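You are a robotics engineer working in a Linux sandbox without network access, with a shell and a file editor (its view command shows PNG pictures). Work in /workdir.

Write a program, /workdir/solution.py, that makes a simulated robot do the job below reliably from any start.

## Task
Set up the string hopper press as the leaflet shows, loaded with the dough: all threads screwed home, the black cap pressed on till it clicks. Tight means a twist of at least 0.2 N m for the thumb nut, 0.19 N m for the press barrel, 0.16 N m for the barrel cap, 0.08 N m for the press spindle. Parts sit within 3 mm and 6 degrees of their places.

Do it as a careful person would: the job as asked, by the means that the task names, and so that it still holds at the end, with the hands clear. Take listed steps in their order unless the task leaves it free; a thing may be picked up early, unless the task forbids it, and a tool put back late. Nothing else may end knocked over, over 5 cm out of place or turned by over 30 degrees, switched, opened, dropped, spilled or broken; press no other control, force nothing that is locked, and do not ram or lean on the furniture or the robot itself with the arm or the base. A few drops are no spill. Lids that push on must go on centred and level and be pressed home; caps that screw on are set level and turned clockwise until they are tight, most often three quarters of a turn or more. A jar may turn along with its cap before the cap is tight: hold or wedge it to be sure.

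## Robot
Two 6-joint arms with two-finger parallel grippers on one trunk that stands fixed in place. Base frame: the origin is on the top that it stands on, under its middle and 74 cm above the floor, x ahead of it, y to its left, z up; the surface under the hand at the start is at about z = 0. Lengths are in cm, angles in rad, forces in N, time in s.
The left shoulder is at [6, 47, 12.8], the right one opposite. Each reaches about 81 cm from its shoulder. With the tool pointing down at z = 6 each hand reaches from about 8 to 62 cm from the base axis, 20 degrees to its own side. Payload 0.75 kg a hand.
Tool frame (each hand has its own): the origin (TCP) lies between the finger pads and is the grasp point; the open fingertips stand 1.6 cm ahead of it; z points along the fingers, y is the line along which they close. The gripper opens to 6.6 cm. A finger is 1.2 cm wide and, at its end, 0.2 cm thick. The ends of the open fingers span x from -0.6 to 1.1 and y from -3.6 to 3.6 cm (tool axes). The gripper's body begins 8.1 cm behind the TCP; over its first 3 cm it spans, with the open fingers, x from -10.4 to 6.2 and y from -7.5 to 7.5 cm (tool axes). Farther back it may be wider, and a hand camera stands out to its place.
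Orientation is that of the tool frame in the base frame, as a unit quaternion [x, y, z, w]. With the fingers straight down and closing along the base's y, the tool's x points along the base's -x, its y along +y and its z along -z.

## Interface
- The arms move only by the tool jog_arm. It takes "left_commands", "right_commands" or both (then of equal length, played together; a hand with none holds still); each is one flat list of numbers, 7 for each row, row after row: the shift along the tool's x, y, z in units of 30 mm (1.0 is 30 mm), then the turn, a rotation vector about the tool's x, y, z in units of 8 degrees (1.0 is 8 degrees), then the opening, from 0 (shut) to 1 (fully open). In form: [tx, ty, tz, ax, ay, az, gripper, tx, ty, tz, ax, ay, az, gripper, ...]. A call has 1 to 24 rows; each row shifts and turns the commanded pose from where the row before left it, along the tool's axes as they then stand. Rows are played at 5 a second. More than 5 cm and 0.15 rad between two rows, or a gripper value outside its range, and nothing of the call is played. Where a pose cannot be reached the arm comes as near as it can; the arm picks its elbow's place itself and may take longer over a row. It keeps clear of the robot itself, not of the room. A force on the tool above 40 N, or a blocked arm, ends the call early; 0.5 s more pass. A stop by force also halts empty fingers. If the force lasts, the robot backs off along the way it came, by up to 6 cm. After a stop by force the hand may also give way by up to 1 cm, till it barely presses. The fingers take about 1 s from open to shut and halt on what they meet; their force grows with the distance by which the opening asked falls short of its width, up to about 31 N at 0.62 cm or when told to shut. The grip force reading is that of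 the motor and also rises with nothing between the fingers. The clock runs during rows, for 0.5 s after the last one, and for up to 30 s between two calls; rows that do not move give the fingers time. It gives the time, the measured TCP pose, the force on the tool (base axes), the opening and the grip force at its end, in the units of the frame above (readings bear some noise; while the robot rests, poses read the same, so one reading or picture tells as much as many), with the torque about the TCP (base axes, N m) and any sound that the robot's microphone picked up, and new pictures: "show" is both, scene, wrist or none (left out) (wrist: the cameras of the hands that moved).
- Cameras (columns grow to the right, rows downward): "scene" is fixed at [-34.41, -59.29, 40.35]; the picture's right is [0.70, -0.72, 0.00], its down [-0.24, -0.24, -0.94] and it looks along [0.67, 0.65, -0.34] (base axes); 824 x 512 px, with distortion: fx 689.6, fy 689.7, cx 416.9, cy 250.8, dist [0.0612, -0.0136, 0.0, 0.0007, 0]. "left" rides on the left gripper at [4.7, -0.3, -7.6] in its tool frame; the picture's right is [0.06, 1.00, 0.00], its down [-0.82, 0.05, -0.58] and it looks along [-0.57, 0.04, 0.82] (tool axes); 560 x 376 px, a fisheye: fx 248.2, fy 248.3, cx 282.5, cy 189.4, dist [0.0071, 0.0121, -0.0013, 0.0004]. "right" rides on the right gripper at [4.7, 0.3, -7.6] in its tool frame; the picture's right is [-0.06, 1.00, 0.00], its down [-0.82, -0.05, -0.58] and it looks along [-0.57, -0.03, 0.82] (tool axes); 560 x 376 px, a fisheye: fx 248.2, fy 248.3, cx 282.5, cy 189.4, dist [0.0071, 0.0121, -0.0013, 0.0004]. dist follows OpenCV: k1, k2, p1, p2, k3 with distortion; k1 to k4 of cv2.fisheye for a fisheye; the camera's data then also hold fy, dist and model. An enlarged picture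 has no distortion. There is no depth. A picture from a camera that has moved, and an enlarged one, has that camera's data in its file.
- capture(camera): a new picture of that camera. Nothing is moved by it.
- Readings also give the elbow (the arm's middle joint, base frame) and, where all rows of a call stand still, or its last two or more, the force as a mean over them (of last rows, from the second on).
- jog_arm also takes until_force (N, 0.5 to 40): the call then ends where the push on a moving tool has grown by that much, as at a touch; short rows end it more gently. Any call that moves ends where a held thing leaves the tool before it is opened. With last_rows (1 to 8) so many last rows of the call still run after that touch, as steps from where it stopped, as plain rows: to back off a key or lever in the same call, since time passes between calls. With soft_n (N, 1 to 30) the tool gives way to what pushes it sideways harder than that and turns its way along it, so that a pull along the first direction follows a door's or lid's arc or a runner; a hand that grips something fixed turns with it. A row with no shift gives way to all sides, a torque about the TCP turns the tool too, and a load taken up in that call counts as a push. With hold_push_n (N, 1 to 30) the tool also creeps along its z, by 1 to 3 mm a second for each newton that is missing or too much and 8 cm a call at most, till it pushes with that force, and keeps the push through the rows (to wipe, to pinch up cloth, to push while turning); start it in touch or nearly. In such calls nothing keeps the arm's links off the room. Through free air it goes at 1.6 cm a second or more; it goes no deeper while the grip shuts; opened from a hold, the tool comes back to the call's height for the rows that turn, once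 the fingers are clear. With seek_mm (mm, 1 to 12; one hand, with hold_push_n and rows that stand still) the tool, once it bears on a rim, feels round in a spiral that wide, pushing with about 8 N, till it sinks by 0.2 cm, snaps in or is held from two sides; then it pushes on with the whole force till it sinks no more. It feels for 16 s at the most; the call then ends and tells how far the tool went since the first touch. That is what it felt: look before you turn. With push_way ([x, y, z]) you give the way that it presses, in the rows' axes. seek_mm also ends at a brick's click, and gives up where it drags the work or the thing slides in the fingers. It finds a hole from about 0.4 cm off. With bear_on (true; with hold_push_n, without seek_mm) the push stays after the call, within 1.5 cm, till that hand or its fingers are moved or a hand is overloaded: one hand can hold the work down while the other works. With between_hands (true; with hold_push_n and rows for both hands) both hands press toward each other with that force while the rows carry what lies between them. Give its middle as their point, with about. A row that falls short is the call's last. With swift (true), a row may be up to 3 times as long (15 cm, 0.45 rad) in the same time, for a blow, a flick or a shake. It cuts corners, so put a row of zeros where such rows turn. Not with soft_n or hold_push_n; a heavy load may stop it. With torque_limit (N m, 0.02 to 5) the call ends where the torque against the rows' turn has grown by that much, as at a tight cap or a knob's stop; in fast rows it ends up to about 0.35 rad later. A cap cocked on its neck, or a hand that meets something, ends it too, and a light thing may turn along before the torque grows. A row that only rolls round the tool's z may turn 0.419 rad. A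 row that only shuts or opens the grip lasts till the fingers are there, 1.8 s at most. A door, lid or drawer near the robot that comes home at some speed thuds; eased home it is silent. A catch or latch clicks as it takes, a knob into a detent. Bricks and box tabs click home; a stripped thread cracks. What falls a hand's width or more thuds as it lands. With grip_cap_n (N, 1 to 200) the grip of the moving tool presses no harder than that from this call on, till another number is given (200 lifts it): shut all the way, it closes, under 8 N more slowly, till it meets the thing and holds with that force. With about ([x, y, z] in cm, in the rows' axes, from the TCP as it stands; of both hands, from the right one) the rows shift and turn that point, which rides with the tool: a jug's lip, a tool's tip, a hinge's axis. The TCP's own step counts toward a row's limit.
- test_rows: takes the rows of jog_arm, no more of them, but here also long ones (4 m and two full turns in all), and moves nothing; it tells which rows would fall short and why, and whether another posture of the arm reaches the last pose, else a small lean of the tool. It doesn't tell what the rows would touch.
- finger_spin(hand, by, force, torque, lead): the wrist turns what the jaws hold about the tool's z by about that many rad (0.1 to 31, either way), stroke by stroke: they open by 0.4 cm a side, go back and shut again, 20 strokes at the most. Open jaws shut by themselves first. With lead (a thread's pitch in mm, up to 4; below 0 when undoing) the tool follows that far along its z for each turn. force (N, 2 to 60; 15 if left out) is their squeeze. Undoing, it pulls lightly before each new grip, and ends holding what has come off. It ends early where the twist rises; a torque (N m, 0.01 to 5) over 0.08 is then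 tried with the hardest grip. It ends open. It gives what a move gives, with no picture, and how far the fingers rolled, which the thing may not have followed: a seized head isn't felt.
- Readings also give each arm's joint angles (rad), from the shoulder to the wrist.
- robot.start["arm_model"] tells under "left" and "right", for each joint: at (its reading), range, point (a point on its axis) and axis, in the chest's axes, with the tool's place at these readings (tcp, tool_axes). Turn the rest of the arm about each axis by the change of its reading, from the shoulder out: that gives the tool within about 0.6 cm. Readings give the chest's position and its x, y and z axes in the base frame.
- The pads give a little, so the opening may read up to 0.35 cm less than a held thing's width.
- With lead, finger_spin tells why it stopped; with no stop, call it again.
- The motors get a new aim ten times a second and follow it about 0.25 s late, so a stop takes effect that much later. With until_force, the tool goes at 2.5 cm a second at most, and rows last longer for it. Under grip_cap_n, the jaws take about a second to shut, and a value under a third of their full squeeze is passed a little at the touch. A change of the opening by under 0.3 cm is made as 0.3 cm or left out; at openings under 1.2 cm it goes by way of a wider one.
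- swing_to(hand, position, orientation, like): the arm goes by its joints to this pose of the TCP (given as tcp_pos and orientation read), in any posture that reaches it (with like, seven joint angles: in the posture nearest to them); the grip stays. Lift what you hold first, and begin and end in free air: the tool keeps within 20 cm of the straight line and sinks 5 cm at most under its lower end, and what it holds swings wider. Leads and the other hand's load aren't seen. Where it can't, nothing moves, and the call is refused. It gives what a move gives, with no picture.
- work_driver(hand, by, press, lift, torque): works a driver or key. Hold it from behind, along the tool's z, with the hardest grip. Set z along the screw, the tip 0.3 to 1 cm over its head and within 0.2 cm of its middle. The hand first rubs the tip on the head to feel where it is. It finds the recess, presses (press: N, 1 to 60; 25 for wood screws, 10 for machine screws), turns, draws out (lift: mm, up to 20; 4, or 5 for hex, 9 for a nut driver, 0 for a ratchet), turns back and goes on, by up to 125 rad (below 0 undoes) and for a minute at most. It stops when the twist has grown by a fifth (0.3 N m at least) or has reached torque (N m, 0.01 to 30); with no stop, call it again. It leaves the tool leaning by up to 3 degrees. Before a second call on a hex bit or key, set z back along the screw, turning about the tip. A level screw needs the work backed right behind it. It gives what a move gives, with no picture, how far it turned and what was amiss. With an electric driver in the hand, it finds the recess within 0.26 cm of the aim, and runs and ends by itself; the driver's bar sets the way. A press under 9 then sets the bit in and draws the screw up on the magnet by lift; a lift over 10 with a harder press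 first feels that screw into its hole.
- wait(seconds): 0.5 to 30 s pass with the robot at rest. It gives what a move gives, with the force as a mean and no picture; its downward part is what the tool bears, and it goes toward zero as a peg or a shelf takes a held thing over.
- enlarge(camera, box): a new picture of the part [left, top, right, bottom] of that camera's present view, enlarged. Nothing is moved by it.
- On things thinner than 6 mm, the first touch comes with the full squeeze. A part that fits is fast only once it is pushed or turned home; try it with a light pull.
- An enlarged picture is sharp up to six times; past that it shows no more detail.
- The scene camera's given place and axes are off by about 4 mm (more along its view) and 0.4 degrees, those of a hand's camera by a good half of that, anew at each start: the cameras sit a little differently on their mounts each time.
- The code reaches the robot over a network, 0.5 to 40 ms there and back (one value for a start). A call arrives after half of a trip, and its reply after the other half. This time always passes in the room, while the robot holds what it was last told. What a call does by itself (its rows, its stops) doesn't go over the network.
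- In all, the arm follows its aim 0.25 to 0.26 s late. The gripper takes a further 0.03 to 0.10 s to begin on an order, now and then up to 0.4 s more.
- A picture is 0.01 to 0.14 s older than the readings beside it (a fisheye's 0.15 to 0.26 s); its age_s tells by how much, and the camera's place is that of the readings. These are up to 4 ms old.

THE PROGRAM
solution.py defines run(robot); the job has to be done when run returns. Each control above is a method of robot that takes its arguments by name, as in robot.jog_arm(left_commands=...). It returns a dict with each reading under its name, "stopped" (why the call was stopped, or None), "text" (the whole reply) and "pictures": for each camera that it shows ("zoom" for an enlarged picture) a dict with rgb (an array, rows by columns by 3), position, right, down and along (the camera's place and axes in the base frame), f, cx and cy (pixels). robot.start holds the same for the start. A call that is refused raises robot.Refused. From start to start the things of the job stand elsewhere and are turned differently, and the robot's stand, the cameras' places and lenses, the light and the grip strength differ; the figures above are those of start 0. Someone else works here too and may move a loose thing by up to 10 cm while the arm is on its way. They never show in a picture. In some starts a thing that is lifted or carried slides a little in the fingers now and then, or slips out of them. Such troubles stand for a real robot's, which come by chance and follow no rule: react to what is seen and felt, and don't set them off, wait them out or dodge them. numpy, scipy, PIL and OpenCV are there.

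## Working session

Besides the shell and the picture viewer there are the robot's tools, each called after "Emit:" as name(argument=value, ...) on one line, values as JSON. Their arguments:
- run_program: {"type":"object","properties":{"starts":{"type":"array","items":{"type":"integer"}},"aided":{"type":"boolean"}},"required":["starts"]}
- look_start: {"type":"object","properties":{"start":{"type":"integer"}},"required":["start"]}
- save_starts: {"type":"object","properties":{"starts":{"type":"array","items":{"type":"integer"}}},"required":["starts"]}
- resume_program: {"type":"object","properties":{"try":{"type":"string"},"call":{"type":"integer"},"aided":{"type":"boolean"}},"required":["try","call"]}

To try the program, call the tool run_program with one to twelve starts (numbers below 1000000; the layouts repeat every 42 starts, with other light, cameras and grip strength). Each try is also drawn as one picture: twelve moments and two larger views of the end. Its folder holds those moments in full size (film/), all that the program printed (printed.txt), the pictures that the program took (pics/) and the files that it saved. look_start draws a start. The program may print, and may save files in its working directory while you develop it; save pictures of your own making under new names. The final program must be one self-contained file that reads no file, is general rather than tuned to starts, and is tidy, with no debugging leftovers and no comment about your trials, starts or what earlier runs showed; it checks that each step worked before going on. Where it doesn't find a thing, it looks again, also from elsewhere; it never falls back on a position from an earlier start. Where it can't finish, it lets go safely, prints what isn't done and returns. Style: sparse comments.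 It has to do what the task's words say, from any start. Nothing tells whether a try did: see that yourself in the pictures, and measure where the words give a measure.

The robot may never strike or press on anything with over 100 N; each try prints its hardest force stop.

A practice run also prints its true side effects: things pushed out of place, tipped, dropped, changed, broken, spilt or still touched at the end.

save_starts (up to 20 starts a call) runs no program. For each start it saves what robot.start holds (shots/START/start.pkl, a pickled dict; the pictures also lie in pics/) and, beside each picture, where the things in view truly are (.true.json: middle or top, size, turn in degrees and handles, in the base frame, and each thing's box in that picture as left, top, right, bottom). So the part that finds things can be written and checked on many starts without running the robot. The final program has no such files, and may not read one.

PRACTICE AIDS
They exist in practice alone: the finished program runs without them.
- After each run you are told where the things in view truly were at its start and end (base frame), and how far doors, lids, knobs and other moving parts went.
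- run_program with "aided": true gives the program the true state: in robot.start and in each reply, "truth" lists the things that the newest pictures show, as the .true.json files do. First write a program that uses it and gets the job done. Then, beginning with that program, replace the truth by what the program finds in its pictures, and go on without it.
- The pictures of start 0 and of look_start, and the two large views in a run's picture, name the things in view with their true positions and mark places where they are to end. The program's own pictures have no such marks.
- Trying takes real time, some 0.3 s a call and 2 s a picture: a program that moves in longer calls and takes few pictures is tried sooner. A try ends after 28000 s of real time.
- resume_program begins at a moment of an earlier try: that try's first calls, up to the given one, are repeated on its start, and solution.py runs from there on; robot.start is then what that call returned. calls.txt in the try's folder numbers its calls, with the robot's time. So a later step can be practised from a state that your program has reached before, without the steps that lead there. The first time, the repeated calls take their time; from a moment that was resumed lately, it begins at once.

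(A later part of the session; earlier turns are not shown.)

```bash
cd /workdir && cat src/e_arm.py
```

```text
# ---------------------------------------------------------------- arms

class Trouble(Exception):
    """A step went wrong and may be tried again."""


UPPER_ARM, FOREARM, HAND, CROOK, WIDEST = 30.585, 29.97, 19.97, 0.1958, 6.6
LOWEST = np.array([-3.0, -1.75, 0.36, -2.2, 0.2, -3.0])
HIGHEST = np.array([3.0, 1.17, 3.0, 2.2, 2.16, 3.0])
LEVERS = np.array([45.0, 45, 35, 20, 20, 8])
SAG = {"barrel": 15, "cap": 11, "bridge": 10, "piston": 6}


def about(angle, i, j):
    R = np.zeros(np.shape(angle) + (3, 3))
    R[..., i, i] = R[..., j, j] = np.cos(angle)
    R[..., j, i], R[..., i, j], R[..., 3 - i - j, 3 - i - j] = np.sin(angle), -np.sin(angle), 1
    return R


def about_y(angle):
    return about(angle, 2, 0)


def about_z(angle):
    return about(angle, 0, 1)


class Arm:
    """One arm. Joints are as the motors read them; poses are where the tool truly is."""

    def __init__(self, robot, hand, arms):
        self.robot, self.hand, self.arms = robot, hand, arms
        self.side = 1 if hand == "left" else -1
        self.signs = np.array([-self.side, 1, 1, -self.side, 1, -self.side])
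        self.shoulder = np.add(robot.start["arm_model"][hand]["point"][1], robot.start["chest position"])
        self.faults = np.zeros(FAULTS.shape)
        self.read(robot.start)
        self.lens = View(robot.start["pictures"][hand])
        self.bracket = inverse(self.bare(self.q)[0]) @ self.lens.pose
        self.aim, self.drift, self.synced = self.q.copy(), np.zeros(6), False
        self.opening = min(self.gap / WIDEST, 1.0)
        self.load, self.clicked, self.slipped = None, False, False

    @property
    def mount(self):
        return frame(turn(self.faults[13:]), self.faults[10:13]) @ self.bracket

    def read(self, reply):
        key = self.hand + "_"
        if key + "joint angles" not in reply:
            return
        q = np.delete(reply[key + "joint angles"], 2) * self.signs
        J = self.jacobian(q)[:3]
        miss = reply[key + "tcp_pos"] - self.bare(q)[0][:3, 3]
        self.q = q + J.T @ np.linalg.solve(J @ J.T + 1500 * np.eye(3), miss)
        self.gap, self.squeeze = reply[key + "finger_gap"], reply[key + "finger_force"]
        self.force = np.array(reply.get(key + "mean force", reply[key + "ft_force"]))
        self.twist = -np.dot(reply[key + "torque"], self.bare(q)[0][:3, 2])

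    def bare(self, q):
        """Tool frames, elbows and wrists for ideal joints."""
        q = np.asarray(q, float)
        swivel = about_z(q[..., 0])
        elbow = self.shoulder + UPPER_ARM * (swivel @ about_y(q[..., 1] + CROOK))[..., 2]
        R = swivel @ about_y(q[..., 1] + q[..., 2])
        wrist = elbow + FOREARM * R[..., 2]
        R = R @ about_z(q[..., 3]) @ about_y(q[..., 4]) @ about_z(q[..., 5])
        M = np.zeros(q.shape[:-1] + (4, 4))
        M[..., :3, :3], M[..., :3, 3], M[..., 3, 3] = R, wrist + HAND * R[..., 2], 1
        return M, elbow, wrist

    def true_joints(self, q, faults=None):
        return q + fault_terms(np.asarray(q, float)) @ (self.faults if faults is None else faults)

    def tool(self, q=None):
        return self.bare(self.true_joints(self.q if q is None else q))[0]

    def jacobian(self, q):
        M = self.bare(q + 1e-5 * np.eye(7, 6, -1))[0]
        w = (M[1:, :3, :3] @ M[0, :3, :3].T)[:, [2, 0, 1], [1, 2, 0]]
        return np.c_[M[1:, :3, 3] - M[0, :3, 3], w].T * 1e5

    def solve(self, M):
        """Joints for true tool poses, and whether they lie within the arm's range."""
        M = np.asarray(M)
        w = M[..., :3, 3] - HAND * M[..., :3, 2] - self.shoulder
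        swivel = np.arctan2(w[..., 1], w[..., 0])
        bend = np.arccos(np.clip(((w ** 2).sum(-1) - UPPER_ARM ** 2 - FOREARM ** 2) / (2 * UPPER_ARM * FOREARM), -1, 1))
        upper = (np.arctan2(norm(w[..., :2], axis=-1), w[..., 2])
                 - np.arctan2(FOREARM * np.sin(bend), UPPER_ARM + FOREARM * np.cos(bend)))
        R = np.swapaxes(about_z(swivel) @ about_y(upper + bend), -1, -2) @ M[..., :3, :3]
        ideal = np.stack([swivel, upper - CROOK, bend + CROOK, np.arctan2(R[..., 1, 2], R[..., 0, 2]),
                          np.arccos(np.clip(R[..., 2, 2], -1, 1)), np.arctan2(R[..., 2, 1], -R[..., 2, 0])], -1)
        q = ideal
        for _ in range(3):
            q = q + ideal - self.true_joints(q)
        return q, ((q > LOWEST) & (q < HIGHEST)).all(-1) & (bend > 0.05)

    def call(self, name, **arguments):
        try:
            reply = getattr(self.robot, name)(**arguments)
        except self.robot.Refused as refusal:
            raise Trouble(f"{name} was refused: {refusal}") from None
        for arm in self.arms:
            arm.read(reply)
        self.clicked |= any(line.startswith("heard") and ("snap" in line or "click" in line)
                            for line in reply["text"].split("\n"))
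        self.slipped |= "left the tool" in (reply["stopped"] or "")
        return reply

    def lose_aim(self):
        self.aim, self.drift, self.synced = self.q.copy(), np.zeros(6), False

    def sync(self):
        """In free air: names the present pose as the commanded one, so that it is known again."""
        if not self.synced:
            aim = self.q + self.play(self.q).mean(0)
            M = self.bare(aim)[0]
            try:
                self.call("swing_to", hand=self.hand, position=M[:3, 3].tolist(),
                          orientation=Rotation.from_matrix(M[:3, :3]).as_quat().tolist(),
                          like=np.insert(aim * self.signs, 2, 0).tolist())
            except Trouble:
                return
            self.aim, self.drift, self.synced = aim, np.zeros(6), True

    def row(self, step):
        return [*(step[:3, 3] / 3), *(turn_vector(step) / (8 * DEG)), self.opening]

    def permits(self, path, stray):
        """Asks whether the robot would let the arm pass these joints, and stray by some cm from the last."""
        lead_in = np.linspace(self.aim, path[0], 6, endpoint=False)
        poses = list(self.bare(np.r_[lead_in, path])[0])
        poses += [moved(poses[-1], stray * way) for way in (X, Y, -X, -Y)]
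        rows = [self.row(inverse(a) @ b) for a, b in zip(poses, poses[1:])]
        text = self.call("test_rows", **{self.hand + "_commands": np.ravel(rows).tolist()})["text"]
        short = re.search(r"fall short: rows? ([\d, ]+)", text)
        return not short or int(re.findall(r"\d+", short[1])[-1]) < len(lead_in)

    def play(self, q):
        """By how much the aim has to lead each joint before it slides down and before it slides up."""
        reach = UPPER_ARM * np.sin(q[1] + CROOK) + FOREARM * np.sin(q[1] + q[2])
        sag = SAG.get(self.load.kind, 0) if self.load else 0
        return 1e-3 * np.array([[-3, -8 - 0.72 * reach - sag, -14, -3.5, -5, -4], [3, -sag, 0, 3.5, 5, 4]])

    def send(self, aims, **options):
        """Plays joint aims as rows, one each fifth of a second."""
        reply = None
        while len(aims):
            rows, here, last = [], self.bare(self.aim)[0], self.aim
            while len(aims) and len(rows) < 24:
                for share in 0.7 ** np.arange(12):
                    aim = last + share * (aims[0] - last)
                    step = inverse(here) @ self.bare(aim)[0]
                    if norm(step[:3, 3]) < 4.8 and norm(turn_vector(step)) < 0.147:
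                        break
                aims = aims[1:] if share == 1 else aims
                rows.append(self.row(step))
                here, last = here @ step, aim
            reply = self.call("jog_arm", **{self.hand + "_commands": np.ravel(rows).tolist()}, **options)
            self.aim = last
            if reply["stopped"] or "as far as the arm can" in reply["text"]:
                self.lose_aim()
                raise Trouble(f"the {self.hand} arm was stopped: {reply['stopped'] or 'out of reach'}")
        return reply

    def follow(self, path, speed=3.0, **options):
        """Moves through joint waypoints at up to `speed` cm a row, leading each joint by its friction."""
        points = [self.q]
        for q in path:
            points += list(np.linspace(points[-1], q, 2 + int(abs(q - points[-1]).max() / 0.03))[1:])
        points = np.array(points)
        M = self.bare(points)[0]
        turns = Rotation.from_matrix(np.swapaxes(M[1:, :3, :3], 1, 2) @ M[:-1, :3, :3]).magnitude()
        cost = np.r_[0, np.cumsum(np.maximum(norm(np.diff(M[:, :3, 3], axis=0), axis=1) / speed, turns / 0.135) + 1e-9)]
        count = int(cost[-1] + 1)
        pace = np.r_[0.3, 0.7, np.ones(count - 2), 0.7, 0.3] if count > 2 else np.ones(count)
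        marks = np.cumsum(pace) / pace.sum() * cost[-1]
        aims, lead, before = [], self.aim - self.q, self.q
        for q in np.stack([np.interp(marks, cost, joint) for joint in points.T], 1):
            low, high = self.play(q) + self.drift
            lead = np.where(q - before > 3e-4, high, np.where(q - before < -3e-4, low, np.clip(lead, low, high)))
            aims.append(q + lead)
            before = q
        return self.send(aims + aims[-1:], **options)

    def line(self, goal, speed=1.5, **options):
        start = self.tool()
        step = difference(goal, start)
        shares = np.linspace(0, 1, 2 + int(norm(step[:3]) / 1.5 + norm(step[3:]) / 0.15))[1:]
        path, reached = self.solve([stepped(start, share * step) for share in shares])
        if not reached[-1] or abs(np.diff(np.r_[[self.q], path], axis=0)).max() > 1.0:
            raise Trouble("a straight move leaves the arm's range")
        return self.follow(path, speed, **options)

    def roll(self, angle, rate=0.4, **options):
        """Turns the last joint alone; tells whether a rising twist ended the turn."""
        count = int(abs(angle) / rate) + 1
        rows = [[0, 0, 0, 0, 0, angle / count / (8 * DEG), self.opening]] * count
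        for first in range(0, count, 24):
            reply = self.call("jog_arm", **{self.hand + "_commands": np.ravel(rows[first:first + 24]).tolist()}, **options)
            if reply["stopped"]:
                self.lose_aim()
                return True
        self.aim = self.aim + angle * np.eye(6)[5]
        return False

    def rest(self, rows=1):
        """Takes the strain off the joints, so that they stop creeping."""
        return self.send([self.q + self.play(self.q).mean(0) + self.drift] * rows)

    def settle(self, goal, point=(0, 0, 0), across=0.05, along=0.1, angle=0.01, tries=10, way=Z):
        """Nudges a few joints at a time until a point of the tool is at its goal."""
        stalls, edge = np.zeros(6), np.zeros(6)
        subsets = np.indices((2,) * 6).reshape(6, -1).T[1:]
        W = np.diag([1 / across] * 3 + [1 / angle] * 3)
        W[:3, :3] += np.outer(way, way) * (1 / along - 1 / across)
        for attempt in range(tries + 1):
            here = self.tool()
            miss = W @ difference(goal @ frame(p=point), here @ frame(p=point))
            if norm(miss) < 1.25 or attempt == tries:
                return norm(miss) < 2.5
            J = self.jacobian(self.q)
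            J[:3] += cross(J[3:].T, here[:3, :3] @ point).T
            A = (W @ J) * subsets[:, None, :]
            At = np.swapaxes(A, 1, 2)
            steps = np.linalg.solve(At @ A + 300 * np.eye(6), (At @ miss)[..., None])
            scatter = (A ** 2).sum((1, 2)) * 0.0007 ** 2
            want = steps[np.argmin((((A @ steps)[..., 0] - miss) ** 2).sum(1) + scatter), :, 0]
            low, high = self.play(self.q) + self.drift
            middle, width, ways, before = (low + high) / 2, (high - low) / 2, np.sign(want), self.q
            lead = np.where(ways == edge, self.aim - before + ways * stalls * 0.12 * width,
                            middle + ways * width * np.where(abs(want) > 0.006, 0.9, 0.65))
            lead = np.clip(np.where(ways == 0, middle, lead), middle - 4 * width, middle + 4 * width)
            self.send([before + want + lead] * 2)
            slid = (self.q - before) * ways > 0.001
            self.drift += np.where(slid, 0.2 * (self.aim - self.q - middle - ways * width), 0)
            stalls, edge = np.where(slid | (ways != edge), 0, stalls) + (~slid), ways

    def grip(self, gap, force=None, rows=1):
        self.opening = float(np.clip(gap / WIDEST, 0, 1))
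        return self.send([self.aim] * rows, **({} if force is None else {"grip_cap_n": force}))

    def picture(self, points=None, margin=8, smallest=70):
        """A fisheye picture, or an enlarged one of the box round some points."""
        if points is None:
            view = View(self.call("capture", camera=self.hand)["pictures"][self.hand])
        else:
            self.lens.pose = self.tool() @ self.mount
            pixels = np.clip(self.lens.project(points), 0, self.lens.size)
            half = np.clip(np.ptp(pixels, axis=0).max() / 2 + margin, smallest / 2, 150)
            middle = np.clip((pixels.min(0) + pixels.max(0)) / 2, half, self.lens.size - half)
            box = np.r_[middle - half, middle + half].round().astype(int).tolist()
            view = View(self.call("enlarge", camera=self.hand, box=box)["pictures"]["zoom"])
        return self.masked(view, self.q, self.gap)

    def masked(self, view, q, gap):
        """Gives a view its true pose and marks what the fingers and the rim of the lens hide."""
        view.pose, view.q, view.gap, view.arm = self.tool(q) @ self.mount, q, gap, self
        hidden = np.zeros_like(view.free)
        for side in (-1, 1):
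            for corners in FINGER_COVER:
                line = np.concatenate(np.linspace(corners, np.roll(corners, -1, 0), 8, axis=1))
                pixels = view.pixels(carry(inverse(self.mount), (line + (0, gap / 2, 0)) * (1, side, 1)))
                cv2.fillPoly(hidden, [np.clip(pixels, -2e4, 2e4).round().astype(np.int32)], 1)
        if view.fisheye is not None:
            rows, columns = np.indices(hidden.shape)
            hidden[np.hypot(columns - view.centre[0], rows - view.centre[1]) > 1.09 * view.f[0]] = 1
        view.free = 1 - cv2.dilate(hidden, np.ones((5, 5), np.uint8))
        return view

    def sight_fingers(self):
        """Finds the camera's true place on the hand from the outlines of the open fingers."""
        self.grip(WIDEST, rows=2)
        lines, views = finger_lines(self.gap), [self.picture()]
        for side in (-1, 1):
            corners = np.array([(1, 0, 1.6), (2, 1.0, -2.5), (-0.6, -0.7, -1)]) + (0, self.gap / 2, 0)
            views.append(self.picture(carry(self.tool(), corners * (1, side, 1)), 14))
        for view in views:
            view.pose, view.free = self.mount, np.ones_like(view.free)
        wide = views[0]
        points, _, normals, _, _ = outline(wide, lines, np.eye(4), 5.0)
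        shifts = np.mgrid[-0.9:0.91:0.06, -0.9:0.91:0.06, -1.4:1.41:0.2].reshape(3, -1).T
        pixels = wide.pixels(carry(inverse(self.mount), points) + shifts[:, None])
        light = cv2.GaussianBlur(np.log(wide.rgb[..., 0] + np.float32(14)), (0, 0), 1.0)
        inside, outside = (cv2.remap(light, (pixels + k * normals).astype(np.float32), None, cv2.INTER_LINEAR)
                           for k in (-2, 2))
        guess = frame(p=self.mount[:3, :3] @ shifts[np.clip(outside - inside, -0.2, 0.5).mean(1).argmax()])
        fit = refine(views[1:], lines, guess, belief(guess, 0.5, 0.003), 7.0, spacing=8.0)
        if fit.score > 0.5:
            self.bracket = inverse(fit.pose) @ self.mount
        return fit.score > 0.5


FINGER_COVER = [np.array(corners) for corners in (
    [(0.82, 0, 1.5), (0.82, 0.2, 1.5), (2.0, 2.7, -4.2), (2.7, 3.3, -5.2), (-0.2, 5.5, -9.5), (-3.4, 2, -9),
     (-2.9, 0.62, -5.4), (-0.18, 0, 1.5)],
    [(0.82, 0, 1.5), (2.7, 0.5, -4.6), (3.3, 0.7, -5.4), (3.3, 3.0, -5.4), (1.8, 4.5, -9), (0.8, 0.5, -9), (-2.9, 0.62, -5.4)])]


def finger_lines(gap):
    edges = (([(0.82, 0.188, 1.5), (1.98, 2.638, -4.2)], (1, 1, 0.3)), ([(-0.18, 0, 1.5), (-2.55, 0.664, -5)], -Y),
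             ([(0.82, 0, 1.5), (-0.18, 0, 1.5)], Z - Y))
    return Shape(*[Wire(np.add(ends, (0, gap / 2, 0)) * (1, side, 1), np.multiply(out, (1, side, 1)))
                   for ends, out in edges for side in (-1, 1)], colour="black")


# likely sizes of six joint offsets, the sag of four joints, and the camera's shift and turn on the hand
FAULTS = np.array([0.02, 0.02, 0.02, 0.05, 0.03, 0.05, 0.015, 0.012, 0.015, 0.008, 0.025, 0.02, 0.05, 0.004, 0.004, 0.002])


def fault_terms(q):
    """How each fault of the arm shows in each joint."""
    upper, fore = q[..., 1] + CROOK, q[..., 1] + q[..., 2]
    sf, cf, s3, c3, s4, c4 = (f(a) for a in (fore, q[..., 3], q[..., 4]) for f in (np.sin, np.cos))
    hand = cf * c3 * s4 + sf * c4
    terms = np.zeros(q.shape[:-1] + (6, len(FAULTS)))
    terms[..., :6] = np.eye(6)
    terms[..., 1, 6], terms[..., 2, 7] = np.sin(upper) + 0.7 * sf + 0.2 * hand - 1, sf + 0.3 * hand - 1
    terms[..., 3, 8], terms[..., 4, 9] = -sf * s3 * s4, sf * c3 * c4 + cf * s4
    return terms


class Sightings:
    """Views of the base, from which the faults of both arms are worked out."""

    def __init__(self, arms):
        self.arms, self.seen, self.places = arms, [], []

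    def add(self, view, fit, anew=False):
        if anew or not self.places:
            self.places.append(np.r_[fit.pose[:2, 3], np.arctan2(fit.pose[1, 0], fit.pose[0, 0])])
        spread = np.linalg.inv(fit.information + 1e-3 * np.eye(6)) + np.diag([0.06 ** 2] * 3 + [0.003 ** 2] * 3)
        self.seen.append((self.arms.index(view.arm), len(self.places) - 1, view.q, inverse(view.pose) @ fit.pose,
                          np.linalg.cholesky(np.linalg.inv(spread)).T))

    def solve(self):
        """Returns where the base stands."""
        size = len(FAULTS)
        x = np.concatenate([arm.faults for arm in self.arms] + self.places)
        prior = np.r_[1 / FAULTS, 1 / FAULTS, np.full(len(x) - 2 * size, 1e-3)] ** 2
        for _ in range(4):
            H, g = np.diag(prior), -prior * x * (np.arange(len(x)) < 2 * size)
            for k, epoch, q, relative, weight in self.seen:
                arm, own, place = self.arms[k], slice(k * size, (k + 1) * size), 2 * size + 3 * epoch
                joints = arm.true_joints(q, x[own])
                tool = arm.bare(joints)[0]
                seen = tool @ frame(turn(x[own][13:]), x[own][10:13]) @ arm.bracket @ relative
                miss = weight @ difference(shift(*x[place:place + 2]) @ spin(x[place + 2]), seen)
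                slope, J = np.zeros((6, len(x))), arm.jacobian(joints) @ fault_terms(q)
                J[:3, 10:13] = J[3:, 13:] = tool[:3, :3]
                J[:3] += cross(J[3:].T, seen[:3, 3] - tool[:3, 3]).T
                slope[:, own], slope[[0, 1, 5], place + np.arange(3)] = J, -1
                slope, trust = weight @ slope, 1 / (1 + miss @ miss / 30)
                H, g = H + trust * slope.T @ slope, g + trust * slope.T @ miss
            x = x + np.linalg.solve(H, g)
        for k, arm in enumerate(self.arms):
            arm.faults = x[k * size:(k + 1) * size]
        self.places = list(x[2 * size:].reshape(-1, 3))
        return shift(*x[-3:-1]) @ spin(x[-1])
```

```bash
cd /workdir && cat src/f_room.py src/g_sight.py
```

```text
# ---------------------------------------------------------------- keeping clear

def finger_balls():
    balls, back = [], 0.12
    while back < 9:
        r = min(0.12 + 0.19 * back, 1.25)
        low, high = max(min(-0.6, -0.36 * back), -2.9) + 0.8 * r, min(1.0 + 0.32 * back, 3.4) - 0.8 * r
        for x in np.linspace(low, high, 2 + int((high - low) / max(0.35, 1.3 * r))):
            balls.append((x, r + min(0.1 * back, 0.7), 1.6 - back, r))
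        back += max(0.3, 1.1 * r)
    return np.array(balls)


FINGER = finger_balls()
HAND_BALLS = np.array([(x, y, -10.0, 2.0) for x in (-1.2, 1.2) for y in (-6, -3, 0, 3, 6)]
                      + [(5.2, 0, -8.0, 1.4), (-5.0, 0, -13.5, 2.2), (0, 0, -13.5, 3.0), (0, 0, -17, 3.2), (0, 0, -20.5, 3.6)]
                      + [(x, y, z, 2.0) for x, z in ((-9.6, -11.8), (-7.6, -13)) for y in (-1, 1)])


def hand_balls(gap):
    fingers = FINGER + (0, gap / 2, 0, 0)
    return np.r_[fingers, fingers * (1, -1, 1, 1), HAND_BALLS]


def surface_balls(shape, spacing=0.8):
    """Points spread over a shape, as balls of no size."""
    points = np.concatenate([shape.edges(shape.middle + 40 * unit(way), spacing)[0]
                             for way in ((1, 0.1, 0.5), (-1, 0.1, -0.5), (0.1, 1, -0.5), (0.1, -1, 0.5))])
    points = points[np.unique(np.round(points / spacing * 1.5), axis=0, return_index=True)[1]]
    return np.c_[points, np.zeros(len(points))]


BOARDS = [Block((20.5, 20, 0), (50.5, 48, 0.9)), Block((20.5, -35, 0), (50.5, -8, 0.9))]
RESTS = [Shape(*[Block((42.7, y - 0.4, 0.9), (49.3, y + 0.4, 1.9)) for y in (32.6, 42.6)]),
         Shape(Block((43.3, -32.35, 0.9), (47.4, -28.25, 3.3)))]
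WALLS = Shape(Block((-60, 67.9, 0), (90, 90, 99)), Block((72, -90, 0), (90, 90, 99)),
              (Block((0, -22.3, 0), (12, 22.3, 29)), shift(53.8, 6.4) @ spin(35 * DEG, Y)))
POLE = Shape(Lathe([(0, 0), (5.6, 0), (5.6, 5), (4.2, 5), (4.2, 11), (0, 11)]),
             (Lathe([(0, 0), (2.6, 0), (2.6, 70), (0, 70)]), shift(z=9) @ spin(-15 * DEG, Y)))
ARM_FOOT = Shape(Lathe([(0, 0), (7.3, 0), (7.3, 8.3), (6.2, 9), (6.2, 15), (0, 17)]), Block((-20, -5, 0), (0, 5, 6)),
                 *[(Block((-10.3, -4.3, 0), (10.3, 4.3, 1.05)), spin(k * np.pi / 4)) for k in range(4)])


class Thing:
    """A part: loose at `pose`, in a hand at `in_hand`, or on the base at `seat`."""

    def __init__(self, name, kind, pose=None):
        self.name, self.kind, self.pose, self.shape = name, kind, pose, SHAPES[kind]
        self.in_hand = self.seat = None
        self.grip = GRIPS[kind]
        self.last, self.searches, self.turns, self.tight = np.array([30.0, 0, 0]), 0, 0.0, False

    def proof(self):
        """The score that a fit must reach; less once a search has borne the place out."""
        return max((0.28 if self.kind in ("nut", "spindle") else 0.38) - 0.06 * self.searches, 0.2)

    def lose(self, place=None):
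        self.last = place if place is not None else self.last if self.pose is None else self.middle()
        self.pose = self.seat = None

    def solid(self):
        return self.shape.placed(self.pose)

    def middle(self):
        return carry(self.pose, self.shape.middle)


class Room:
    """All that the arms must keep clear of."""

    def __init__(self, arms):
        self.arms, self.things, self.anchor, self.base = arms, {}, shift(-5, -10), None
        self.boards = [self.anchor] * 2
        self.unseen = [Block((0, -60, 0), (58, 60, 10))]
        self.trunk = POLE + Shape(*[piece for arm in arms
                                    for piece in ARM_FOOT.placed(frame(p=arm.shoulder * (1, 1, 0))).pieces])

    def set_base(self, pose):
        self.base = pose
        for thing in self.things.values():
            if thing.seat is not None:
                thing.pose = pose @ thing.seat

    def assembly(self, skip=()):
        """The parts that sit on the base, and their shape together with the base's own fittings."""
        seated = [thing for thing in self.things.values() if thing.seat is not None and thing not in skip]
        return seated, Shape(*BASE.pieces, *[piece for thing in seated for piece in thing.shape.placed(thing.seat).pieces])

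    def loose(self, skip=()):
        pieces = [piece for thing in self.things.values() if thing not in skip and thing.pose is not None
                  for piece in thing.solid().pieces]
        if self.base is not None and "base" not in skip:
            pieces += (BASE + PLATE_SOLID).placed(self.base).pieces
        return pieces

    def fixed(self):
        return self.trunk.pieces + WALLS.placed(self.anchor).pieces

    def rests(self):
        return [piece for rest, M in zip(RESTS, self.boards) for piece in rest.placed(M).pieces]

    def solids(self, skip=()):
        return Shape(*self.fixed(), *zip(BOARDS, self.boards), *self.rests(), *self.loose(skip), *self.unseen)

    def link_balls(self, arm, q):
        _, elbow, wrist = arm.bare(arm.true_joints(q))
        balls = [(arm.shoulder + s * (elbow - arm.shoulder), 5.0) for s in (0.5, 0.67, 0.84, 1)]
        balls += [(elbow + s * (wrist - elbow), 3.8) for s in (0.17, 0.34, 0.5, 0.67, 0.84)]
        return np.stack([np.c_[centre, np.full(len(q), r)] for centre, r in balls], 1)

    def clearance(self, arm, q, balls, solids, most=2.5, links=True):
        """How far the hand (and the arm) stays from everything, for each set of joints."""
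        q = np.atleast_2d(q)
        M = arm.tool(q)
        placed = np.einsum("nij,bj->nbi", M[:, :3, :3], balls[:, :3]) + M[:, None, :3, 3]
        placed = np.concatenate([placed, np.broadcast_to(balls[:, 3:], placed.shape[:2] + (1,))], 2)
        if links:
            placed = np.concatenate([placed, self.link_balls(arm, q)], 1)
        flat = placed.reshape(-1, 4)
        room = np.minimum(solids.distance(flat[:, :3], flat[:, 3] + most), flat[:, 2]) - flat[:, 3]
        room = room.reshape(len(q), -1).min(1)
        if links:
            upper = unit(arm.bare(q)[1] - arm.shoulder)[:, None]
            own = placed[:, np.flatnonzero(balls[:, 3] > 1.2)]
            room = np.minimum(room, (norm(cross(own[..., :3] - arm.shoulder, upper), axis=2) - own[..., 3] - 4.0
                                     + 99 * (((own[..., :3] - arm.shoulder) * upper).sum(2) < 0)).min(1))
        for other in self.arms:
            if other is not arm and links:
                M = other.tool()
                theirs = np.r_[self.link_balls(other, other.q[None])[0],
                               [(*carry(M, (x, 0, z)), r) for x, z, r in ((0, -3, 6), (-2, -11, 10), (0, -19, 4))]]
                big = placed[:, placed[0, :, 3] > 1.2][:, :, None]
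                room = np.minimum(room, (norm(big[..., :3] - theirs[:, :3], axis=3) - big[..., 3] - theirs[:, 3]).min((1, 2)))
        return room

    def allowed(self, arm, path, stray=0.0):
        """The robot keeps wide of its own body, so near it the robot is asked."""
        path = np.atleast_2d(path)
        points = np.concatenate([carry(M, np.r_[HAND_BALLS[:, :3], [Z]]) for M in arm.tool(path)])
        near = np.flatnonzero(self.trunk.distance(points, 7.5).reshape(len(path), -1).min(1) < 7.5)
        return not len(near) or arm.permits(path[near[::-1 - len(near) // 14][::-1]], stray)

    def body(self, arm, gap=None):
        balls = hand_balls(arm.gap if gap is None else gap)
        if arm.load:
            own = surface_balls(arm.load.shape)
            balls = np.r_[balls, np.c_[carry(arm.load.in_hand, own[:, :3]), own[:, 3]]]
        return balls

    def route(self, arm, goal, margin):
        """Joint waypoints to a goal that keep a margin from everything."""
        balls, solids = self.body(arm), self.solids()
        ends = np.array([arm.q, goal])
        tight = np.minimum(self.clearance(arm, ends, balls, solids), margin) - 0.15

        def span(a, b):
            return norm((a - b) * LEVERS, axis=-1)

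        def free(a, b):
            q = np.linspace(a, b, 2 + int(span(a, b) / 1.5))
            need = np.minimum(margin, np.minimum(*[t + 0.055 * margin ** 2 * span(q, end) for t, end in zip(tight, ends)]))
            return (all((self.clearance(arm, q[k::3], balls, solids) >= need[k::3]).all() for k in range(min(3, len(q))))
                    and self.allowed(arm, q[1:]))

        def raised(q):
            M = arm.tool(q)
            lifts = [moved(M, height * way) for height in (3, 6, 10, 15, 21) for way in (Z, -M[:3, 2])]
            solved, reached = arm.solve(lifts)
            bent = [q - np.array([0, a, b, 0, c, 0]) for a, b, c in
                    ((0.12, 0, 0), (0.3, 0, 0), (0.5, 0, 0), (0.3, -0.3, 0), (0.5, -0.4, 0), (0, 0.3, -0.3), (0, 0.6, -0.6))]
            return [q] + [w for w in [*solved[reached], *bent] if (w > LOWEST).all() and (w < HIGHEST).all()]

        if free(arm.q, goal):
            return [goal]
        outs, ins, known = raised(arm.q), raised(goal), {}
        middle = np.array([0, 0.05, 1.35, 0, 1.74, 0]) + (arm.q + goal) / 2 * (1, 0, 0, 0, 0, 1)
        ways = [[a, b] for a in outs for b in ins] + [[a, middle, b] for a in outs for b in ins]
        for way in sorted(ways, key=lambda w: sum(map(span, [arm.q] + w, w + [goal]))):
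            legs = list(zip([arm.q] + way, way + [goal]))
            for a, b in [legs[0], legs[-1]] + legs[1:-1]:
                key = a.tobytes() + b.tobytes()
                if key not in known:
                    known[key] = free(a, b)
                if not known[key]:
                    break
            else:
                return way + [goal]
        return None

    def travel(self, arm, goal, speed=3.0):
        arm.sync()
        for margin in (2.2, 1.5, 0.7)[not arm.load:] if goal is not None else ():
            path = self.route(arm, goal, margin)
            if path:
                return arm.follow(path, speed)
        raise Trouble("no free way for the arm")

    def withdraw(self, arm):
        """Backs straight out of a tight place: up with a load, else along the fingers."""
        straight, out = Z if arm.load else -arm.tool()[:3, 2], heading(arm.q[0])
        for way in (straight, unit(straight + 0.5 * out), unit(Z + out)):
            poses = np.array([moved(arm.tool(), way * distance) for distance in range(11)])
            q, reached = arm.solve(poses)
            space = np.where(reached, np.minimum(self.clearance(arm, q, self.body(arm), self.solids()), 1.5), -9)
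            if space.argmax() == 0 or self.allowed(arm, q[1:space.argmax() + 1]):
                break
        if space.argmax() > 0:
            arm.line(poses[space.argmax()], 0.7)

    def make_way(self, worker):
        """Parks the other arms, high over their own sides."""
        for arm in self.arms:
            q = arm.solve(frame(downward(np.pi), (40, arm.side * 40, 27)))[0]
            if arm is not worker and abs(arm.q - q).max() > 0.1:
                self.travel(arm, q)


def strain(q):
    """A cost that grows toward the limits of the joints and for a stretched or folded arm."""
    room = np.minimum(q - LOWEST, HIGHEST - q)
    return (np.maximum(1 - room / (0.2, 0.2, 0.55, 0.5, 0.25, 0.25), 0) ** 2).sum(-1) * 3 + 0.3 * q[..., 3] ** 2


def downward(roll, lean=0.0, toward=0.0):
    """Tool axes: the camera on the side `roll`, the fingers leaning out toward `toward`."""
    return turn(cross(heading(toward), Z) * lean) @ np.array([heading(roll), cross(-Z, heading(roll)), -Z]).T


def vantage(room, arm, target, at=(1.0, 0, 9.0), leans=(0, 20, 40), liking=None, margin=2.0):
    """Joints that bring a point to the place `at` of the tool frame."""
    out = np.arctan2(*(target - arm.shoulder)[1::-1])
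    axes = np.array([downward(roll, lean * DEG, toward) for roll in np.arange(16) * np.pi / 8 for lean in leans
                     for toward in (out + np.arange(8) * np.pi / 4 if lean else [0])])
    M = np.array([frame(R, target - R @ at) for R in axes])
    q, reached = arm.solve(M)
    cost = strain(q) + 2 * np.arccos(np.clip(-axes[:, 2, 2], -1, 1)) + norm((q - arm.q) * LEVERS, axis=1) / 60
    cost = cost + (liking(M) if liking else 0)
    order = [k for k in np.argsort(cost) if reached[k]]
    balls, solids = room.body(arm), room.solids()
    for first in range(0, len(order), 16):
        some = q[order[first:first + 16]]
        for joints in some[room.clearance(arm, some, balls, solids, margin + 0.1) >= margin]:
            if room.allowed(arm, joints, 1.0):
                return joints
    return None


# ---------------------------------------------------------------- looking at things

def around(point, radius):
    return point + radius * np.r_[np.eye(3), -np.eye(3)]


def tilt(pose):
    return angle_between(pose[:3, 2], Z)


def righted(pose, about=(0, 0, 0)):
    """The same pose with its axis straight up."""
    R = swing(pose[:3, 2], Z) @ pose[:3, :3]
    return frame(R, carry(pose, about) - R @ about)


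def unspun(pose, like):
    """The turn about its own axis that makes a pose most like another."""
    R = pose[:3, :3].T @ like[:3, :3]
    return spin(np.arctan2(R[1, 0] - R[0, 1], R[0, 0] + R[1, 1]))


def spins(kind, pose):
    """The pose in all turns about its axis that look different."""
    period = 2 * np.pi / FOLDS.get(kind, 1)
    return [pose @ spin(wrap(a, period)) for a in (np.arange(0, period, 0.2) if kind in FOLDS and kind != "bridge" else [0])]


class Eyes:
    def __init__(self, room):
        self.room, self.sightings, self.base_lost = room, Sightings(room.arms), False

    def cover(self, skip=()):
        """Whatever may hide something else from view."""
        pieces = self.room.loose(skip)
        for arm in self.room.arms:
            if arm.load and arm.load not in skip:
                pieces += arm.load.shape.placed(arm.tool() @ arm.load.in_hand).pieces
        return Shape(*pieces) if pieces else None

    def close_up(self, arm, shape, pose, margin=1.2):
        return arm.picture(around(carry(pose, shape.middle), max(4.0, 0.9 * shape.radius + margin)))

    def station(self, arm, place=0.5, skip=()):
        """Finds the base, with all that sits on it, in a new wide picture."""
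        room, view = self.room, arm.picture()
        seated, shape = room.assembly(skip)
        level = righted(room.base)
        level[2, 3] = 0
        fit = match([view], shape, [level], (place, place, 0.3), (0.01, 0.01, 0.02 + 0.03 * place), self.cover(["base"] + seated))
        note("station", arm, fit, room.base)
        self.base_lost = fit.score < 0.35 or fit.count < 40
        if self.base_lost:
            raise Trouble("the base is not where it was")
        room.set_base(fit.pose)

    def loose_thing(self, arm, thing):
        """Measures a thing from where the hand is."""
        view, others = self.close_up(arm, thing.shape, thing.pose), self.cover([thing])
        fit = match([view], thing.shape, [thing.pose], 0.6, (0.05, 0.05, 0.1), others)
        fit = polish([view], thing.shape, fit, thing.pose, 0.5, (0.1, 0.1, 1.0), others)
        if tilt(fit.pose) < 4 * DEG:
            level = righted(fit.pose, thing.shape.middle)
            fit = refine([view], thing.shape, level, belief(level, 0.6, (0.005, 0.005, 0.1)), 3.0, others)
        note(thing.name, arm, fit, thing.pose, view, thing.shape)
        if fit.score < thing.proof():
            raise Trouble(f"the {thing.name} is not where it was")
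        thing.pose = fit.pose

    def closely(self, view, shape, point, others, twist=0.006):
        """Fits a shape given in the base's axes near one of its points; the fit's pose is that of the base."""
        pivot = frame(p=point)
        shape, guess = shape.placed(inverse(pivot)), self.room.base @ pivot
        fit = match([view], shape, [guess], (0.15, 0.15, 0.08), (0.003, 0.003, twist), others)
        if fit.score < 0.3:
            fit = max(fit, match([view], shape, [guess], (0.4, 0.4, 0.1), (0.003, 0.003, twist), others), key=Fit.merit)
        note("mate", view.arm, fit, guess, view, shape, others)
        fit.pose = fit.pose @ inverse(pivot)
        return fit

    def mate(self, arm, thing, mouth, radius):
        """Measures closely what a part is to go onto; returns where the base would be by that."""
        view = arm.picture(around(carry(self.room.base, mouth), radius))
        fit = self.closely(view, thing.shape.placed(thing.seat) if thing else BASE, mouth, self.cover([thing or "base"]),
                           0.1 if thing and thing.kind == "spindle" else 0.006)
        if fit.score < 0.25:
            raise Trouble("the place for the part is not seen")
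        return fit.pose

    def seat_of(self, arm, thing):
        """Fits a part that sits on the base, against all else in the same close-up; the pose is in the base's axes."""
        room = self.room
        self.station(arm, skip=[thing])
        view, (seated, rest) = self.close_up(arm, thing.shape, thing.pose, 1.8), room.assembly([thing])
        fit = self.closely(view, rest, carry(thing.seat, thing.shape.middle), self.cover(["base"] + seated))
        if fit.score > 0.3 and fit.count > 60:
            room.set_base(fit.pose)
        others = self.cover([thing])
        fit = match([view], thing.shape, spins(thing.kind, thing.pose), 0.2, (0.04, 0.04, 0.12), others)
        fit = polish([view], thing.shape, fit, thing.pose, 0.2, (0.06, 0.06, 1.0), others)
        note("seat " + thing.name, arm, fit, thing.pose, view, thing.shape, others)
        fit.pose = inverse(room.base) @ fit.pose
        return fit

    def in_fingers(self, arm):
        """Fits the load as it was held, or as it may have slid or swung since; the pose is in the tool's axes."""
        thing, tool = arm.load, arm.tool()
        shape, pivot = thing.shape, frame(p=carry(inverse(thing.in_hand), (0.3, 0, 1.0)))
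        if thing.kind == "dough":
            way = unit(thing.in_hand[1, :3] * (1, 1, 0))
            shape = Shape(Squashed(shape.pieces[0][0], way, min(arm.gap / 3.3, 1)), colour="white")
        shape, guess = shape.placed(inverse(pivot)), tool @ thing.in_hand @ pivot
        view = self.close_up(arm, shape, guess)
        swung = [turned(guess, tool[:3, 1] * a * DEG, (0, 0, 0)) for a in (0, 8, -8, 17, -17, 28, -28, 40, -40, 55, -55)]
        fits = [match([view], shape, [guess], (0.15, 0.06, 0.12), (0.02, 0.04, 0.08), axes=tool[:3, :3]),
                match([view], shape, swung, (0.4, 0.12, 0.4), (0.05, 0.12, 0.12), axes=tool[:3, :3])]
        for fit in fits:
            note("held " + thing.name, arm, fit, guess, view, shape)
            fit.pose = inverse(tool) @ fit.pose @ inverse(pivot)
        return fits[fits[1].score > fits[0].score + 0.06]

    def held_thing(self, arm):
        """Measures how the load sits between the fingers."""
        thing, fit = arm.load, self.in_fingers(arm)
        if fit.score < min(thing.proof() - 0.05, 0.25):
            thing.searches += 1
            raise Trouble(f"the {thing.name} is not seen in the hand")
        thing.in_hand = fit.pose

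    def check_hold(self, arm):
        fit = self.in_fingers(arm)
        slip = difference(fit.pose, arm.load.in_hand)
        if fit.score > 0.27 and (norm(slip[:2]) > 0.25 or abs(slip[2]) > 0.45 or norm(slip[3:5]) > 5 * DEG):
            raise Trouble(f"the {arm.load.name} has slid in the fingers")

    def outlook(self, arm, pose, points):
        """A free pose near this one from which the camera sees most of these points."""
        room = self.room
        lens = arm.masked(arm.lens, arm.q, arm.gap)
        held = arm.load.shape.placed(inverse(arm.mount) @ arm.load.in_hand) if arm.load else None
        flat = unit(cross(pose[:3, 1], Z))
        flat, across = flat * np.sign(flat @ pose[:3, 0]), cross(Z, flat)
        shifts = np.array([up * Z - back * flat + side * across for up in (0, 2, 4) for back in (0, 2, 3.5, 5, 6.5)
                           for side in (0, -3, 3, -6, 6)])
        poses = np.array([moved(pose, by) for by in shifts])
        q, reached = arm.solve(poses)
        worth = []
        for M in poses:
            local = carry(inverse(M @ arm.mount), points)
            seen = lens.shows(lens.pixels(local), 8)
            worth.append((seen & (held.first_hit(np.zeros(3), local) > 1) if held else seen).mean())
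        order = [k for k in np.argsort(0.04 * norm(shifts, axis=1) + 0.03 * strain(q) - worth) if reached[k]]
        balls, solids = room.body(arm), room.solids()
        for k in order:
            if room.clearance(arm, q[k], balls, solids)[0] > 0.7:
                return q[k]
        raise Trouble("no free place to look from")
```

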